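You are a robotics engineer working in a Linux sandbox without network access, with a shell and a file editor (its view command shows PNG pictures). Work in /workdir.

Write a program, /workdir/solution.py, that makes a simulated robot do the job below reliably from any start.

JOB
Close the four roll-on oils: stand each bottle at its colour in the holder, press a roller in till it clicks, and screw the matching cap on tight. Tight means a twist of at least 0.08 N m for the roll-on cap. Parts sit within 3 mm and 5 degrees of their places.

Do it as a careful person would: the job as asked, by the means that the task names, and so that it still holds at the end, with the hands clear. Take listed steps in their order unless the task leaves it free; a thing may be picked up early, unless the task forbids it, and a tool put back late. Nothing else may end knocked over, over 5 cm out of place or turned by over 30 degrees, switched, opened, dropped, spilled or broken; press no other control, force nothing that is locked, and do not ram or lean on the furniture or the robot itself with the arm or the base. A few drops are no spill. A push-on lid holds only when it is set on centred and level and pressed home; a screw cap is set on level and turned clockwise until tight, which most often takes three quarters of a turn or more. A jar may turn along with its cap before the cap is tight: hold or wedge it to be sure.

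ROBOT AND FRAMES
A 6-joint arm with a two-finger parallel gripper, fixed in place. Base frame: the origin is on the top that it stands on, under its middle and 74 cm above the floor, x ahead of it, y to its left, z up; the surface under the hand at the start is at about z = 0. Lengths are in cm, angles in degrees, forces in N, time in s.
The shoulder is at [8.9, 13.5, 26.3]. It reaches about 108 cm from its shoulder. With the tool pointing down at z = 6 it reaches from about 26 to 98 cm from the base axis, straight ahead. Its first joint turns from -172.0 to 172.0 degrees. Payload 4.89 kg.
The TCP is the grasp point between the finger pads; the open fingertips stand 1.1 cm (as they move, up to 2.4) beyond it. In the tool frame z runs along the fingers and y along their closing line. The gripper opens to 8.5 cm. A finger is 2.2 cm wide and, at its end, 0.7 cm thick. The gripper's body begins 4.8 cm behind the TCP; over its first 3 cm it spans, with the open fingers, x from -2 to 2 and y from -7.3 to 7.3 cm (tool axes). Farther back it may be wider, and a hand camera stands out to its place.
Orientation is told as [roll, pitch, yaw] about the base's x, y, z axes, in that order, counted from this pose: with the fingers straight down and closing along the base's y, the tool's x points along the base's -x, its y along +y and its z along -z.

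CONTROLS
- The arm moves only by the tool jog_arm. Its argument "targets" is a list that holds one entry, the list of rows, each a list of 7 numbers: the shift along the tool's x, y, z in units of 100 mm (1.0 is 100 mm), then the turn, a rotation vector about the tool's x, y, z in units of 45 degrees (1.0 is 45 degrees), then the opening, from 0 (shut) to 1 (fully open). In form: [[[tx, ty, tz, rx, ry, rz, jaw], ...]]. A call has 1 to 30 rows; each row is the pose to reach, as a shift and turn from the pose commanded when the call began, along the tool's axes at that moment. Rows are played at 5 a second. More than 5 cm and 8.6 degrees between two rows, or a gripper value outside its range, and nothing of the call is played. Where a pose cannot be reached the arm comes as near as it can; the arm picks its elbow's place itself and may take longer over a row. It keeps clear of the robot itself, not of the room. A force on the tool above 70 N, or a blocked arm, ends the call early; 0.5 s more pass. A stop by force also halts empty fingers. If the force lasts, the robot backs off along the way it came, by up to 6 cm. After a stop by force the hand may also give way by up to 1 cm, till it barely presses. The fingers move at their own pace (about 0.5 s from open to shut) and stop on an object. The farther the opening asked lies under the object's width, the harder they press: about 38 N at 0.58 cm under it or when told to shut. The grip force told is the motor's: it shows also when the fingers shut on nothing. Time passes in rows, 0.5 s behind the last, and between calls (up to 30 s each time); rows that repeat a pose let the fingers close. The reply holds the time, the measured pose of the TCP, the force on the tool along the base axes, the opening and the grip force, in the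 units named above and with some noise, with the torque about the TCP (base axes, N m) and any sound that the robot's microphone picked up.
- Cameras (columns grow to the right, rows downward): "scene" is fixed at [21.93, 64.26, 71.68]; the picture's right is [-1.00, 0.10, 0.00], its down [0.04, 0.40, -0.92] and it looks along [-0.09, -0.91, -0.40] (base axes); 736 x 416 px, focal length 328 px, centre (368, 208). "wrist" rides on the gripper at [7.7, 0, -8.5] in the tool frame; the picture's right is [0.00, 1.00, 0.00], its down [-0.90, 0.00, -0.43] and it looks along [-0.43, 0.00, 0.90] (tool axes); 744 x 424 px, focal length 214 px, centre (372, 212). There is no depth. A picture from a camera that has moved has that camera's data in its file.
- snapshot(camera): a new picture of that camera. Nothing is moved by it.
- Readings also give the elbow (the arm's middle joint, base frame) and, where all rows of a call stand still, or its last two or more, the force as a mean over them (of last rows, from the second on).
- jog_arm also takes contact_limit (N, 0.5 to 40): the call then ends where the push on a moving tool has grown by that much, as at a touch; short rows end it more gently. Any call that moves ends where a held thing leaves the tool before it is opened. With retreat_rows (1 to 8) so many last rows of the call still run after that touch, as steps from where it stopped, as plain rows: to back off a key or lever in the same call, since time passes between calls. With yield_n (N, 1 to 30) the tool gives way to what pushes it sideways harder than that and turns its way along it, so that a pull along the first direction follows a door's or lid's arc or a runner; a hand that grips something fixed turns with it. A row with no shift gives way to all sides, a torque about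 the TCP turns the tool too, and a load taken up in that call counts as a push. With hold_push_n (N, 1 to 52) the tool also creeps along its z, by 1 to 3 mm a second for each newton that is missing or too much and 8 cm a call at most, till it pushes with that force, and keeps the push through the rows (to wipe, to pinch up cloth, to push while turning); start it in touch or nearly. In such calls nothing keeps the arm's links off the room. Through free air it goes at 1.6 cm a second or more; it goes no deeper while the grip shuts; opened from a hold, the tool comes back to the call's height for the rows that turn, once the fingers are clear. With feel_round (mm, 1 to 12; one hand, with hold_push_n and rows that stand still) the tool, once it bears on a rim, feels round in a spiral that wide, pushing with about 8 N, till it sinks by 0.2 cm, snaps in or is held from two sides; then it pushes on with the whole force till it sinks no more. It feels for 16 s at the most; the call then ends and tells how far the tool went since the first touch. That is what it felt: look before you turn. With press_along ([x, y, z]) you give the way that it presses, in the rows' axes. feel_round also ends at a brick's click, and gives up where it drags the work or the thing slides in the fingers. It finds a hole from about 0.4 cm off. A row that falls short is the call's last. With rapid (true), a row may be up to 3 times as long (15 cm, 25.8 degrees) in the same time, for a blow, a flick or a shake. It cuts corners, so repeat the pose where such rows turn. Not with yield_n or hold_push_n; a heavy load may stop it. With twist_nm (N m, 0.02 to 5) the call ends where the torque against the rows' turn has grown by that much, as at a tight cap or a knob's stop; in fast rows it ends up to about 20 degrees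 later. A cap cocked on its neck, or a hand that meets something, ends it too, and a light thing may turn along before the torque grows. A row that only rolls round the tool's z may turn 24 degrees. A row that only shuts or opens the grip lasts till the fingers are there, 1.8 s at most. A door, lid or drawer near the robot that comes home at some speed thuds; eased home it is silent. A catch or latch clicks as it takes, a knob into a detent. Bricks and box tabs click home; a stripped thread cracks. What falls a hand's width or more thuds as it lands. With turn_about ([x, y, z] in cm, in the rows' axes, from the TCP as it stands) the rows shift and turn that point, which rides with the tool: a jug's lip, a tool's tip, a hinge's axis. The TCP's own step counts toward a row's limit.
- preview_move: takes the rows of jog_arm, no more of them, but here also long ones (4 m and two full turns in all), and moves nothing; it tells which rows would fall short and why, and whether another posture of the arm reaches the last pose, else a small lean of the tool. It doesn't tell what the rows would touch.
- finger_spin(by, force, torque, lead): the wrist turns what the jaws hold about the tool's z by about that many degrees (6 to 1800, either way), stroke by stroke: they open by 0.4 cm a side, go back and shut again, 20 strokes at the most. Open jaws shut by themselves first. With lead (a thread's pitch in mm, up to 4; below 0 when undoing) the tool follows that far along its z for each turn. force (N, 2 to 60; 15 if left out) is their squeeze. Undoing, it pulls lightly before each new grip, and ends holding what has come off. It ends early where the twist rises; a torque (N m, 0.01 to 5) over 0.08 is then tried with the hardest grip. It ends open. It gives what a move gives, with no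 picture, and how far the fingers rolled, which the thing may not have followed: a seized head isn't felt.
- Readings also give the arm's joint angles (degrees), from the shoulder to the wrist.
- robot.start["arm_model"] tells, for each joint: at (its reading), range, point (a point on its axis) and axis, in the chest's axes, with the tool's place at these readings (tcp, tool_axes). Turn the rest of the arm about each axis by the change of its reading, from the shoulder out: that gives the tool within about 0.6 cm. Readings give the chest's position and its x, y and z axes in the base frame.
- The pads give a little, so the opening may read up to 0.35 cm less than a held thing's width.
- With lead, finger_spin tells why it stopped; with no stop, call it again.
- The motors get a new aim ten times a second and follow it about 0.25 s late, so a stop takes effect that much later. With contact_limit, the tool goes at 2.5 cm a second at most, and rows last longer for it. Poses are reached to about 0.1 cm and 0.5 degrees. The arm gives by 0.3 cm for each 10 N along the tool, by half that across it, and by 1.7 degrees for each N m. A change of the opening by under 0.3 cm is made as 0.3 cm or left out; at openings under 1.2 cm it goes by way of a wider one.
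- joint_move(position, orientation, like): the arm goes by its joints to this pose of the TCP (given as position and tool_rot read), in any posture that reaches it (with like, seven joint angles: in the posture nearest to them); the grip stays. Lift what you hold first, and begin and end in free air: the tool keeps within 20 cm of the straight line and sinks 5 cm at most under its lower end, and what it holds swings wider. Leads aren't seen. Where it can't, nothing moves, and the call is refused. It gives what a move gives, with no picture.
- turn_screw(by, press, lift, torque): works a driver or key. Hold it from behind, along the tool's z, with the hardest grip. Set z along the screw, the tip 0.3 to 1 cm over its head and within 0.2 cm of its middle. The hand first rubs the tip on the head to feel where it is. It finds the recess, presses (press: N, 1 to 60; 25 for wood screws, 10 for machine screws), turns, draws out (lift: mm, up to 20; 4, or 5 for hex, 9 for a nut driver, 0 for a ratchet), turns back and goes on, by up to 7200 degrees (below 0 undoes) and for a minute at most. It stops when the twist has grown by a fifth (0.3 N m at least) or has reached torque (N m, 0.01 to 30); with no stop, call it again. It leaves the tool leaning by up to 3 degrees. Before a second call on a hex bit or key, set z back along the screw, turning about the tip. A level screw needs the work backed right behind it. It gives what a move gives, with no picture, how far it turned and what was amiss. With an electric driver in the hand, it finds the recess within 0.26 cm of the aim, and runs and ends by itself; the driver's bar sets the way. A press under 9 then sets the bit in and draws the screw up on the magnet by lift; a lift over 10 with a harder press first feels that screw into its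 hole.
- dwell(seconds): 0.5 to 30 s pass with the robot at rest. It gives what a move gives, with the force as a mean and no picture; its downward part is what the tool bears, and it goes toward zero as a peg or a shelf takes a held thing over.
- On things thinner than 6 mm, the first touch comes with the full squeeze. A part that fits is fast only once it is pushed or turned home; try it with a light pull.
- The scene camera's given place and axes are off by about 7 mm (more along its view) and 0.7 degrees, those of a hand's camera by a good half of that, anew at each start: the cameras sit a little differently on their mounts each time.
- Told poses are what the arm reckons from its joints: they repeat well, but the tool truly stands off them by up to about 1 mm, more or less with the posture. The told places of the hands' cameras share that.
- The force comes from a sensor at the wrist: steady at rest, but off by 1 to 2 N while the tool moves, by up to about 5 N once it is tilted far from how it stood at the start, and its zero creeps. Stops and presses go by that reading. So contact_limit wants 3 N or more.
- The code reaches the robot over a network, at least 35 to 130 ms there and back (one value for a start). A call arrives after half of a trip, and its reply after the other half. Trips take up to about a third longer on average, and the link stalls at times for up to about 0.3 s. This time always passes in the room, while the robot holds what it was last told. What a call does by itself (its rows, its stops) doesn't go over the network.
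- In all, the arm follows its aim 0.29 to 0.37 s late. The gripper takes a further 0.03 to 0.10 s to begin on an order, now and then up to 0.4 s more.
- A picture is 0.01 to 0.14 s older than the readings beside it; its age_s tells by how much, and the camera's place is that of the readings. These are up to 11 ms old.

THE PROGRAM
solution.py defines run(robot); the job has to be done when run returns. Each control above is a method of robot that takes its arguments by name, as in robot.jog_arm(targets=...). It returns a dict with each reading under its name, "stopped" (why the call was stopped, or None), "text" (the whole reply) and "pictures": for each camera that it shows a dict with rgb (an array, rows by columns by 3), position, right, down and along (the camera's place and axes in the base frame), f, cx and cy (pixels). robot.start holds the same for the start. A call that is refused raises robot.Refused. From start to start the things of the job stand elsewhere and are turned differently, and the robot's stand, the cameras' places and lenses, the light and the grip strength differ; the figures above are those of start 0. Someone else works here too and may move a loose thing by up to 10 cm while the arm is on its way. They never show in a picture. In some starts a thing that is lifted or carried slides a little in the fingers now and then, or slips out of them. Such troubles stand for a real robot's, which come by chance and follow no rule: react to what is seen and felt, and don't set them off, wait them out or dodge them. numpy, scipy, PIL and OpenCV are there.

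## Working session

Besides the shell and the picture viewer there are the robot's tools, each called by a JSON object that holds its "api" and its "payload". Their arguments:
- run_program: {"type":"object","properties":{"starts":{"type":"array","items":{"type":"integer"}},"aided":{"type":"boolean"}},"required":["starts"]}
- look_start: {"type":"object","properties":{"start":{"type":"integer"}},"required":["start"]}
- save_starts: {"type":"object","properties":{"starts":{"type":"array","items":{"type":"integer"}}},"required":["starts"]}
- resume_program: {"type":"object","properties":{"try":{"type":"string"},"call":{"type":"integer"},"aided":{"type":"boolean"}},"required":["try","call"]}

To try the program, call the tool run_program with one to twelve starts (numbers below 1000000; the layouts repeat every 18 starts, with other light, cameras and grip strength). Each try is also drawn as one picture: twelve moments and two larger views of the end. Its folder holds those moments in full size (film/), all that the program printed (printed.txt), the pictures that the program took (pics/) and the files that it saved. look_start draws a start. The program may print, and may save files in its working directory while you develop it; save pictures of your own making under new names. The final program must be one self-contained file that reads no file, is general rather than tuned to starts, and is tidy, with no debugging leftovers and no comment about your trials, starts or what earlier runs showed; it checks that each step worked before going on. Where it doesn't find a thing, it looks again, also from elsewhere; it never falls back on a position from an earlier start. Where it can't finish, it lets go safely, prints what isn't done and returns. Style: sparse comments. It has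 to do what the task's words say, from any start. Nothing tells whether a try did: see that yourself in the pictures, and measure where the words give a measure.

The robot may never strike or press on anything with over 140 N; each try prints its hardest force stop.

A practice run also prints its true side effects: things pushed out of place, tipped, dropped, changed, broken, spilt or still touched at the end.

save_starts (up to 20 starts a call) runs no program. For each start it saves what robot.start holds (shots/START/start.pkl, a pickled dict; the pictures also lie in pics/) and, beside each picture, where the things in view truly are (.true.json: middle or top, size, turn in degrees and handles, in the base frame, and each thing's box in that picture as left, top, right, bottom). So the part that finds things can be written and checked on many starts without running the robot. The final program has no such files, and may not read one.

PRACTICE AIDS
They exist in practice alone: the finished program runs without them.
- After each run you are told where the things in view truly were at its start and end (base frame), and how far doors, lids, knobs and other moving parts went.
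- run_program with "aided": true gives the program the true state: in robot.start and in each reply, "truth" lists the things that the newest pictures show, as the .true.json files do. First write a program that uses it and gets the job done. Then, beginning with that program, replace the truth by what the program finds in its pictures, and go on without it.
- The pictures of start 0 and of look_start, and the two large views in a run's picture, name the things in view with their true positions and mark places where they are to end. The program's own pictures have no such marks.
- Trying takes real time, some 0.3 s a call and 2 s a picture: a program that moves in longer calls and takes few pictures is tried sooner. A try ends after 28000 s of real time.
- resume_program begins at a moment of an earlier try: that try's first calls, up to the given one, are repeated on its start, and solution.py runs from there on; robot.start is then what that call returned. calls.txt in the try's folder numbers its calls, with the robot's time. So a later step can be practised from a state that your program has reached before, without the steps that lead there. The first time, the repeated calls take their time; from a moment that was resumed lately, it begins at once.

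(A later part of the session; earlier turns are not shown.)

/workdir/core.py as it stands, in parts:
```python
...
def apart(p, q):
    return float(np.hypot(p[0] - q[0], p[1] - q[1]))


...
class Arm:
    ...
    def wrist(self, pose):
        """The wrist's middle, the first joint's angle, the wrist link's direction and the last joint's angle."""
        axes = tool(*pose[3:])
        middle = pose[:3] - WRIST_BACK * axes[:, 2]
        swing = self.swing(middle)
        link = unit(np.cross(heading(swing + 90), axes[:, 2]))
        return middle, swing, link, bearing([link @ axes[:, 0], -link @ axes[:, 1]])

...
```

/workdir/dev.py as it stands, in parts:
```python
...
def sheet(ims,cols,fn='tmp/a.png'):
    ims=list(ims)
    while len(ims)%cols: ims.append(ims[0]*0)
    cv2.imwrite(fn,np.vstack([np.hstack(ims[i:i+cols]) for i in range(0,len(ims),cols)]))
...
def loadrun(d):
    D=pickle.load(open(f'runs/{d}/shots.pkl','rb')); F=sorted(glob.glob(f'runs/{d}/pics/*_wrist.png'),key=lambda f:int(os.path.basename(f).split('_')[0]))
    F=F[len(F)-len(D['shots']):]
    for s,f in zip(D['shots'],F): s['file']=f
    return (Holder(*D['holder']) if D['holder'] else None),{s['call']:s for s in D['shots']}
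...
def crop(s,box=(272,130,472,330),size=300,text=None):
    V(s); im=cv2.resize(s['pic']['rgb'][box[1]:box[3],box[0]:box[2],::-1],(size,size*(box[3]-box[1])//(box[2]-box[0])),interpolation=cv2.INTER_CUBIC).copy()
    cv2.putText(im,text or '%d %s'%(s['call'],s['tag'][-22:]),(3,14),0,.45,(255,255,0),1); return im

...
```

```bash
cd /workdir && grep -n -B8 -A3 "fingers met" runs/013_start2/trace.txt | cut -c1-200 | sed -n '1,26p'; echo ...; grep -n -B7 "fingers met.*purple" runs/013_start2/trace.txt | cut -c1-200 | head -18; grep -n -B12 "no clear way" runs/013_start8/trace.txt | cut -c1-220
```

```text
273-    #305 look 
274-    = True
275-> fit roller green
276-  > pick roller[55.48 -34.56 0.75] y391 t97 r0.85 Grip(0,-15,1.4)
277-    > hover roller[55.48 -34.56 0.75] y391 t97 r0.85 Grip(0,-15,1.4)
278-      #308 look 
279-      = roller[55.53 -34.51 0.75] y391 t97 r0.82 TRUE-est [-0.03 0.01 -0.05] tilt 97
280-    #310 jog_arm {'contact_limit': 6.0} [54.99, -34.91, 4.19] [0.4, -2.5, -0.9] 3.0 stopped in row 8: the force on the tool changed by as much as was aske []
281:  !! 310 Trouble('the fingers met something on their way down to the roller')
282-> recover
283-> fit roller pink
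284-  > pick roller[55.53 -34.51 0.75] y391 t97 r0.82 Grip(0,-15,1.4)
285-    > hover roller[55.53 -34.51 0.75] y391 t97 r0.82 Grip(0,-15,1.4)
286-      #315 look 
287-      = roller[55.53 -34.47 0.75] y391 t97 r0.81 TRUE-est [-0.03 -0.03 -0.05] tilt 97
288-    #317 jog_arm {'contact_limit': 6.0} [54.92, -34.84, 4.56] [0.0, 0.2, 1.8] 3.0 stopped in row 7: the force on the tool changed by as much as was aske []
289:  !! 317 Trouble('the fingers met something on their way down to the roller')
290-> recover
291-> fit roller green
292-  > pick roller[55.53 -34.47 0.75] y391 t97 r0.81 Grip(0,-15,1.4)
293-    > hover roller[55.53 -34.47 0.75] y391 t97 r0.81 Grip(0,-15,1.4)
294-      #322 look 
295-      = roller[55.48 -34.50 0.75] y391 t97 r0.88 TRUE-est [0.02 -0.00 -0.05] tilt 97
296-    #324 jog_arm {'contact_limit': 6.0} [54.94, -34.89, 4.51] [0.6, -0.3, -0.3] 3.0 stopped in row 7: the force on the tool changed by as much as was aske []
297:  !! 324 Trouble('the fingers met something on their way down to the roller')
298-> recover
...
374-    > put purple cap[50.06 -16.56 1.20] y-12 t90 r0.96
375-      #401 jog_arm {'contact_limit': 3.0} [50.03, -16.56, 2.53] [0.2, 0.6, 1.2] 2.32 stopped in row 10: the force on the tool changed by as much as was ask []
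376-  > pick purple cap[50.06 -16.56 1.20] y-12 t90 r0.96 Grip(0,55,1.4)
377-    > hover purple cap[50.06 -16.56 1.20] y-12 t90 r0.96 Grip(0,55,1.4)
378-      #408 look 
379-      = purple cap[49.96 -16.90 1.20] y-13 t90 r0.75 TRUE-est [-0.06 0.00 0.00] tilt 90
380-    #410 jog_arm {'contact_limit': 6.0} [51.31, -17.21, 2.86] [-0.4, 2.1, 1.4] 3.72 stopped in row 10: the force on the tool changed by as much as was ask []
381:  !! 410 Trouble('the fingers met something on their way down to the purple cap')
382-> recover
383-> fit cap purple
384-  > pick purple cap[49.96 -16.90 1.20] y-13 t90 r0.75 Grip(0,55,1.4)
385-    > hover purple cap[49.96 -16.90 1.20] y-13 t90 r0.75 Grip(0,55,1.4)
386-      #415 look 
387-      = purple cap[50.03 -16.87 1.20] y-13 t90 r0.76 TRUE-est [-0.13 -0.03 0.00] tilt 90
388-    #417 jog_arm {'contact_limit': 6.0} [51.34, -17.1, 2.89] [0.4, 2.1, -0.1] 3.72 stopped in row 10: the force on the tool changed by as much as was ask []
389:  !! 417 Trouble('the fingers met something on their way down to the purple cap')
390-> recover
391-> fit cap purple
278-      #301 jog_arm {'contact_limit': 3.0} [49.98, 1.61, 2.67] [-0.1, -0.3, 0.0] 2.3 stopped in row 10: the force on the tool changed by as much as was ask []
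279-  > pick roller[49.98 1.56 0.75] y-16 t97 r0.92 Grip(0,60,1.4)
280-    > hover roller[49.98 1.56 0.75] y-16 t97 r0.92 Grip(0,60,1.4)
281-      #307 look 
282-      = roller[50.01 1.57 0.75] y-1 t97 r0.89 TRUE-est [0.09 -0.07 -0.05] tilt 97
283-    > close_on roller[50.01 1.57 0.75] y-1 t97 r0.89 Grip(0,60,1.4)
284-      gap 1.33 force 36.5 load roller[-0.36 0.00 2.48] y0 t37 r0.89
285-    = True
286-  > put roller[49.97 1.59 1.10] y-0 t0 r0.89
287-    #312 preview would fall short: row 5 (row 5: the arm would meet the robot's body; short by 1.2 cm and 0.0 degrees; no clear posture reaches the last pose from here
288-    #313 preview would fall short: row 6 (row 6: the arm would meet the robot's body; short by 1.2 cm and 0.0 degrees; no clear posture reaches the last pose from here
289-    #314 preview would fall short: row 6 (row 6: the arm would meet the robot's body; short by 1.2 cm and 0.0 degrees; no clear posture reaches the last pose from here
290:  !! 314 NoWay('no clear way for the arm')
```

```bash
cd /workdir && cat > t28.py <<'EOF'
from dev import *
import sys
ims=[]
for a in sys.argv[1:]:
    d,cs=a.split(':'); h,S=loadrun(d)
    for c in cs.split(','):
        c=min(S,key=lambda k:abs(k-int(c))); s=S[c]; ims.append(crop(s,(172,40,572,340),480,'%s #%d'%(d,c)))
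        print(d,c,s['reply']['position'],s['reply']['tool_rot'],[(t['name'][-6:],t['centre'],t['tilt']) for t in s['truth'] or [] if apart(t['centre'],s['reply']['position'])<14])
sheet(ims,3)
EOF
python3 t28.py 013_start2:308,315,408 013_start6:142,149,163; grep -n "!!\|DROP\|> fit" runs/013_start6/trace.txt | head -20;  sed -n 20,62p runs/013_start6/trace.txt | cut -c1-180
```

```text
013_start2 308 [54.93, -34.86, 6.82] [-0.1, -15.2, 30.9] [('bottle', [59.3, -29.0, 4.1], 0), ('bottle', [53.1, -29.0, 4.1], 0), ('bottle', [46.9, -29.0, 4.1], 0), ('itment', [55.5, -34.5, 0.7], 97), ('itment', [59.3, -29.0, 8.0], 0), ('itment', [52.9, -29.0, 8.3], 19)]
013_start2 315 [55.05, -34.81, 6.79] [-0.1, -15.3, 30.9] [('bottle', [59.3, -29.0, 4.1], 0), ('bottle', [53.1, -29.0, 4.1], 0), ('bottle', [46.9, -29.0, 4.1], 0), ('itment', [55.5, -34.5, 0.7], 97), ('itment', [59.3, -29.0, 8.0], 0), ('itment', [52.9, -29.0, 8.3], 19)]
013_start2 408 [51.41, -16.94, 6.5] [-0.6, 55.1, -12.7] [('bottle', [53.1, -29.0, 4.1], 0), ('bottle', [46.9, -29.0, 4.1], 0), ('on cap', [49.9, -16.9, 1.2], 90), ('on cap', [41.5, -16.8, 1.2], 90), ('itment', [52.9, -29.0, 8.3], 19), ('on cap', [61.6, -18.9, 1.7], 180)]
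013_start6 142 [61.51, -30.24, 10.42] [0.1, -30.4, 155.2] [('bottle', [64.3, -24.0, 4.1], 0), ('bottle', [60.4, -29.8, 1.2], 90), ('bottle', [51.9, -24.0, 4.1], 0)]
013_start6 149 [60.29, -29.76, 10.61] [0.3, -0.3, 155.5] [('bottle', [64.3, -24.0, 4.1], 0), ('bottle', [60.4, -29.8, 1.2], 90), ('bottle', [51.9, -24.0, 4.1], 0)]
013_start6 163 [60.3, -29.76, 10.53] [0.2, 0.2, 155.5] [('bottle', [64.3, -24.0, 4.1], 0), ('bottle', [60.4, -29.8, 1.2], 90), ('bottle', [51.9, -24.0, 4.1], 0)]
28:> fit bottle orange
47:> fit bottle green
65:  !! 52 Trouble('the green bottle slipped out of the fingers')
67:> fit bottle purple
86:> fit bottle pink
95:    DROPPED pink bottle[64.11 -31.54 13.96] y-21 t0 r0.91
96:  !! 80 Trouble('the pink bottle slipped out of the fingers')
98:> fit bottle green
135:  !! 137 Trouble('no bottle for the green oil is to be seen')
137:> fit bottle pink
143:  !! 144 Trouble('the fingers met something on their way down to the pink bottle')
145:> fit bottle pink
151:  !! 151 Trouble('the fingers met something on their way down to the pink bottle')
153:> fit bottle pink
159:  !! 158 Trouble('the fingers met something on their way down to the pink bottle')
161:> fit bottle pink
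167:  !! 165 Trouble('the fingers met something on their way down to the pink bottle')
169:> fit bottle green
206:  !! 222 Trouble('no bottle for the green oil is to be seen')
208:> fit bottle green
  purple bottle[74.76 -27.83 3.50] y68 t0 r0.94
  orange cap[50.96 -11.59 1.20] y36 t90 r0.91
  green cap[40.25 -16.40 1.20] y13 t90 r0.88
  roller[43.87 -6.96 0.75] y314 t97 r0.91
  roller[63.57 -7.88 0.75] y139 t97 r0.92
  roller[40.75 -36.02 0.75] y428 t97 r0.89
  roller[44.05 -32.16 0.75] y311 t97 r0.96
  purple cap[36.35 -11.09 1.20] y40 t90 r0.77
> fit bottle orange
  > pick orange bottle[88.81 -29.68 3.50] y65 t0 r0.95 Grip(270,0,1.4)
    > hover orange bottle[88.81 -29.68 3.50] y65 t0 r0.95 Grip(270,0,1.4)
      #25 look 
      = orange bottle[88.73 -29.67 3.50] y66 t0 r0.89 TRUE-est [-0.03 0.07 -0.00] tilt 0
    > close_on orange bottle[88.73 -29.67 3.50] y66 t0 r0.89 Grip(270,0,1.4)
      gap 2.39 force 30.7 load orange bottle[-0.01 -0.00 2.51] y0 t0 r0.89
    = True
  > insert orange
    > line_up [45.72 -24.04 0.00] 3.25 -89.90
      foot [45.74 -24.05 3.25] lean -0.20
    > sink
      > bears_within 0.85
        #34 jog_arm {'contact_limit': 4.0} [45.72, -24.01, 6.59] [-0.9, 0.2, 1.3] 2.39 stopped in row 11: the force on the tool changed by as much as was ask []
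        = True
        foot [45.73 -24.02 0.58] lean -0.20
  > inspect bottle orange
    #39 look 
    = True
> fit bottle green
  > pick green bottle[73.17 -20.73 3.50] y58 t0 r0.89 Grip(270,0,1.4)
    > hover green bottle[73.17 -20.73 3.50] y58 t0 r0.89 Grip(270,0,1.4)
      #42 look 
      = green bottle[73.17 -20.76 3.50] y57 t0 r0.93 TRUE-est [-0.07 0.06 0.00] tilt 0
    > close_on green bottle[73.17 -20.76 3.50] y57 t0 r0.93 Grip(270,0,1.4)
      gap 2.39 force 32.2 load green bottle[-0.03 0.00 2.48] y0 t-0 r0.93
    = True
  > insert green
    > line_up [51.92 -24.03 0.00] 3.25 -89.90
      #50 jog_arm {'contact_limit': 4.0} [51.86, -23.96, 10.91] [-0.9, 0.0, -0.7] 2.39 stopped in row 5: the force on the tool changed by as much as was aske []
      foot [51.87 -24.00 4.93] lean -0.10
    > sink
      > bears_within 0.85
        #51 jog_arm {'contact_limit': 4.0} [51.84, -23.93, 10.82] [-0.3, -0.3, -0.5] 2.39 stopped in row 2: the force on the tool changed by as much as was aske []
        = False
```

View /workdir/tmp/a.png

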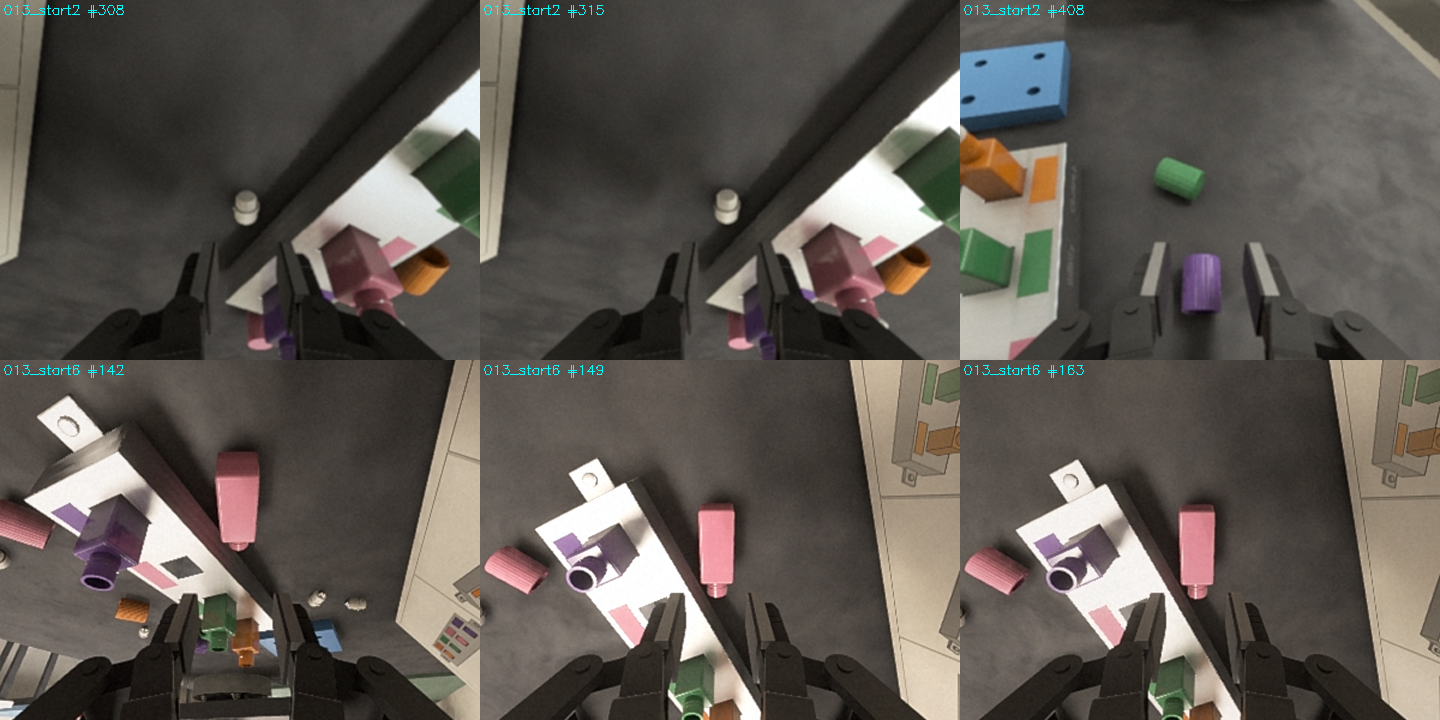

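```bash
cd /workdir && cp solution.py tmp/keep.py && cat > solution.py <<'EOF'
def run(robot):
    print(robot.start["text"][:900])
    robot.snapshot(camera="scene"); robot.snapshot(camera="wrist")
EOF
sed -n '405,412p' runs/013_start2/calls.txt | cut -c1-200
```

```text
405 638.4 s jog_arm
406 643.1 s jog_arm
407 646.0 s jog_arm
408 646.1 s snapshot
409 647.3 s jog_arm
410 649.9 s jog_arm
411 651.0 s jog_arm
412 653.7 s jog_arm
```

{"api": "resume_program", "payload": {"try": "013_start2", "call": 410, "aided": true}}

```text
start 2: the program ran to its end; ended at 650 s after 2 calls; force stops 0; side effects: rollon cap orange is still touched; picture: runs/014_start2/film.png
truly, at the start (base frame, cm): roll-on bottle middle [75.3, -23.3, 3.5], turned 169.0 degrees; roll-on bottle middle [64.5, -35.1, 3.5], turned -87.0 degrees; roll-on bottle middle [57.9, -12.6, 3.5], turned 103.0 degrees; roll-on bottle middle [82.5, -35.4, 3.5], turned 60.0 degrees; roller fitment middle [55.5, -34.5, 0.7], turned 97.0 degrees; roll-on cap middle [27.4, -21.8, 1.2], turned 70.0 degrees; roller fitment middle [17.5, -35.0, 0.7], turned -25.0 degrees; roll-on cap middle [66.8, -25.9, 1.7], turned 154.0 degrees; roller fitment middle [45.4, -34.9, 0.7], turned -163.0 degrees; roll-on cap middle [41.5, -16.8, 1.2], turned -128.0 degrees; roller fitment middle [35.8, -19.3, 0.7], turned -20.0 degrees; roll-on cap middle [53.5, -20.2, 1.2], turned -151.0 degrees
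truly, at the end (base frame, cm): roll-on bottle middle [59.3, -29.0, 4.1], turned 90.0 degrees; roll-on bottle middle [53.1, -29.0, 4.1], turned -90.0 degrees; roll-on bottle middle [46.9, -29.0, 4.1], turned -1.0 degrees; roll-on bottle middle [40.7, -29.0, 4.1], turned 0.0 degrees; roller fitment middle [55.5, -34.5, 0.7], turned 97.0 degrees; roll-on cap middle [49.9, -16.9, 1.2], turned -102.0 degrees; roller fitment middle [40.7, -29.0, 8.0], turned 101.0 degrees; roll-on cap middle [66.8, -25.9, 1.7], turned 154.0 degrees; roll-on cap middle [41.5, -16.8, 1.2], turned -128.0 degrees; roller block middle [25.5, -32.0, 0.9], turned 180.0 degrees; roll-on leaflet middle [47.3, -55.8, 13.3], turned 178.0 degrees
time_s: 649.9
position: [51.3, -17.22, 2.9]
tool_rot: [0.3, 54.9, -12.4]
ft_force: [-0.4, 2.1, 1.4]
wrist_torque: [-0.27, -0.12, 0.22]
finger_gap: 3.72
finger_force: 0.0
joint angles: [-29.8, 51.6, 0.0, 83.7, 81.6, 103.9, -10.2]
elbow: [35.19, -16.0, 52.72]
joints allow a turn about the tool's z of: [180.0, -160.0]
chest position: [-0.0, 0.01, 26.28]
chest axes: [[1.0, 0.0, 0.0], [0.0, 1.0, 0.0], [0.0, 0.0, 1.0]]
stopped in row 10: the force on the tool changed by as much as was asked; the commanded pose now lies on the row's line, as far along as the tool got
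```

View /workdir/runs/014_start2/film.png

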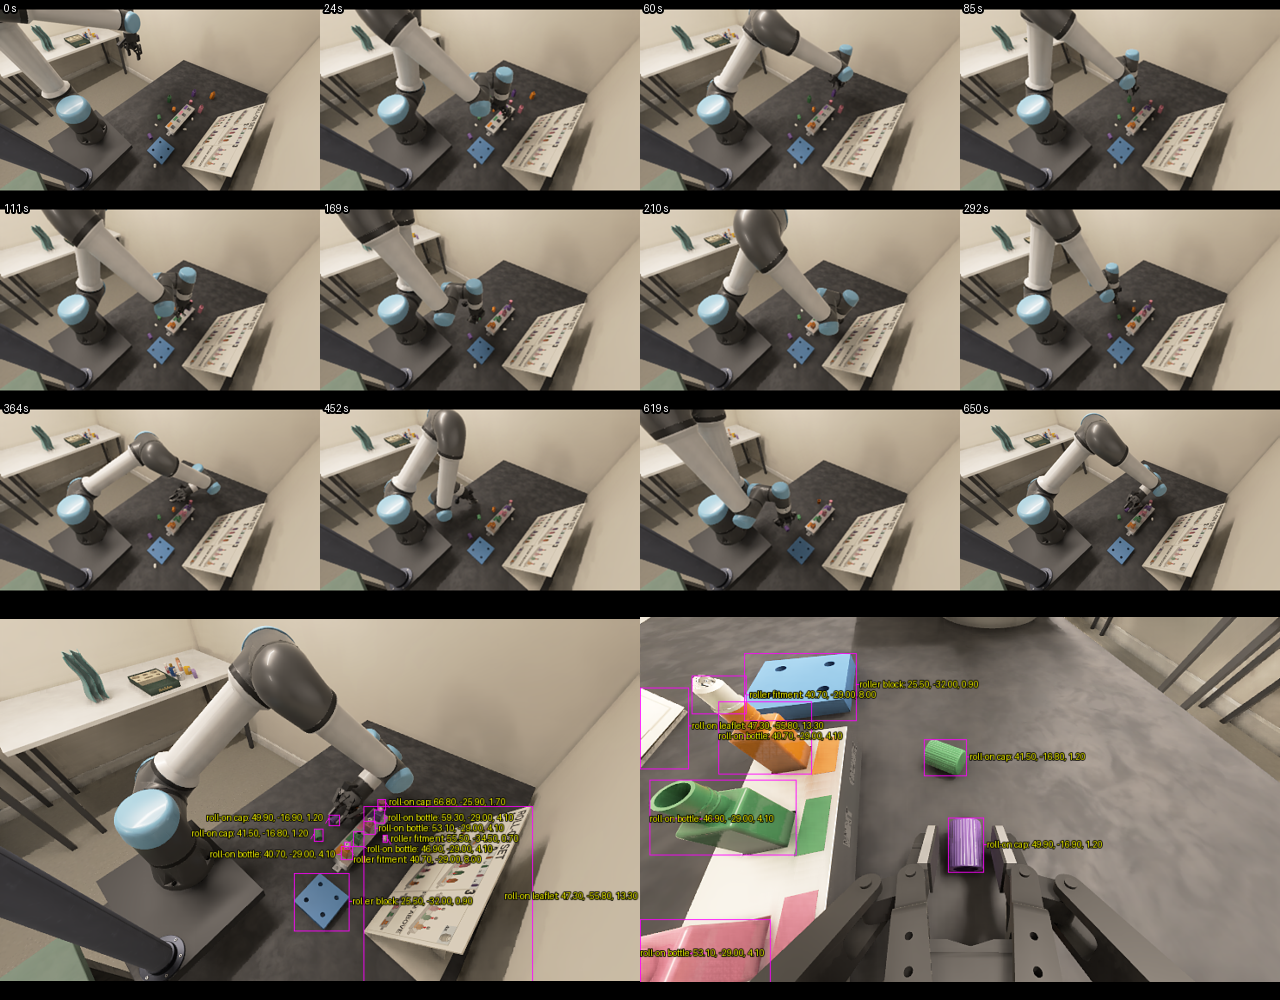

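{"api": "resume_program", "payload": {"try": "013_start6", "call": 151, "aided": true}}

```text
start 6: the program ran to its end; ended at 212 s after 2 calls; force stops 0; side effects: none; picture: runs/015_start6/film.png
truly, at the start (base frame, cm): roll-on bottle middle [74.7, -27.8, 3.5], turned -22.0 degrees; roll-on bottle middle [64.1, -31.5, 3.5], turned -21.0 degrees; roll-on bottle middle [73.1, -20.7, 3.5], turned -123.0 degrees; roll-on bottle middle [88.7, -29.6, 3.5], turned 156.0 degrees; roller fitment middle [63.5, -7.8, 0.7], turned 72.0 degrees; roll-on cap middle [36.3, -11.1, 1.2], turned -141.0 degrees; roller fitment middle [43.9, -7.0, 0.7], turned 21.0 degrees; roll-on cap middle [65.4, -15.2, 1.2], turned -154.0 degrees; roller fitment middle [44.1, -32.1, 0.7], turned -113.0 degrees; roll-on cap middle [40.2, -16.4, 1.2], turned 13.0 degrees; roller fitment middle [40.8, -35.8, 0.7], turned 2.0 degrees; roll-on cap middle [50.9, -11.6, 1.2], turned 36.0 degrees; roller block middle [30.5, -27.0, 0.9], turned 180.0 degrees
truly, at the end (base frame, cm): roll-on bottle middle [64.3, -24.0, 4.1], turned -90.0 degrees; roll-on bottle middle [60.4, -29.8, 1.2], turned 156.0 degrees; roll-on bottle middle [51.9, -24.0, 4.1], turned -180.0 degrees; roll-on bottle middle [45.7, -24.0, 4.1], turned 90.0 degrees; roller fitment middle [63.5, -7.8, 0.7], turned 72.0 degrees; roll-on cap middle [36.3, -11.1, 1.2], turned -141.0 degrees; roller fitment middle [43.9, -7.0, 0.7], turned 21.0 degrees; roll-on cap middle [65.4, -15.2, 1.2], turned -154.0 degrees; roller fitment middle [44.1, -32.1, 0.7], turned -113.0 degrees; roll-on cap middle [40.2, -16.4, 1.2], turned 13.0 degrees; roll-on cap middle [50.9, -11.6, 1.2], turned 36.0 degrees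; roll-on leaflet middle [52.3, -50.9, 13.3], turned 178.0 degrees; roller block middle [30.5, -27.0, 0.9], turned 180.0 degrees
time_s: 212.1
position: [60.27, -29.95, 4.24]
tool_rot: [0.0, 0.0, 156.0]
ft_force: [0.6, -1.4, -1.1]
wrist_torque: [-0.01, 0.1, -0.01]
finger_gap: 3.08
finger_force: 0.1
joint angles: [-41.4, 38.7, 0.0, 103.7, 142.3, 90.0, 162.7]
elbow: [26.4, -16.99, 59.49]
joints allow a turn about the tool's z of: [10.0, -330.0]
chest position: [-0.0, 0.0, 26.3]
chest axes: [[1.0, 0.0, 0.0], [0.0, 1.0, 0.0], [0.0, 0.0, 1.0]]
stopped in row 16: the force on the tool changed by as much as was asked; the commanded pose now lies on the row's line, as far along as the tool got
```

```bash
cd /workdir && ls runs/015_start6/pics | tail -3; python3 - <<'EOF'
import cv2,glob,numpy as np
f=sorted(glob.glob('runs/015_start6/pics/*wrist.png'))[-1]
im=cv2.imread(f)[130:424,172:572]; cv2.imwrite('tmp/a.png',cv2.resize(im,None,fx=3,fy=3,interpolation=cv2.INTER_CUBIC))
EOF
```

```text
180_scene.png
181_wrist.json
181_wrist.png
```

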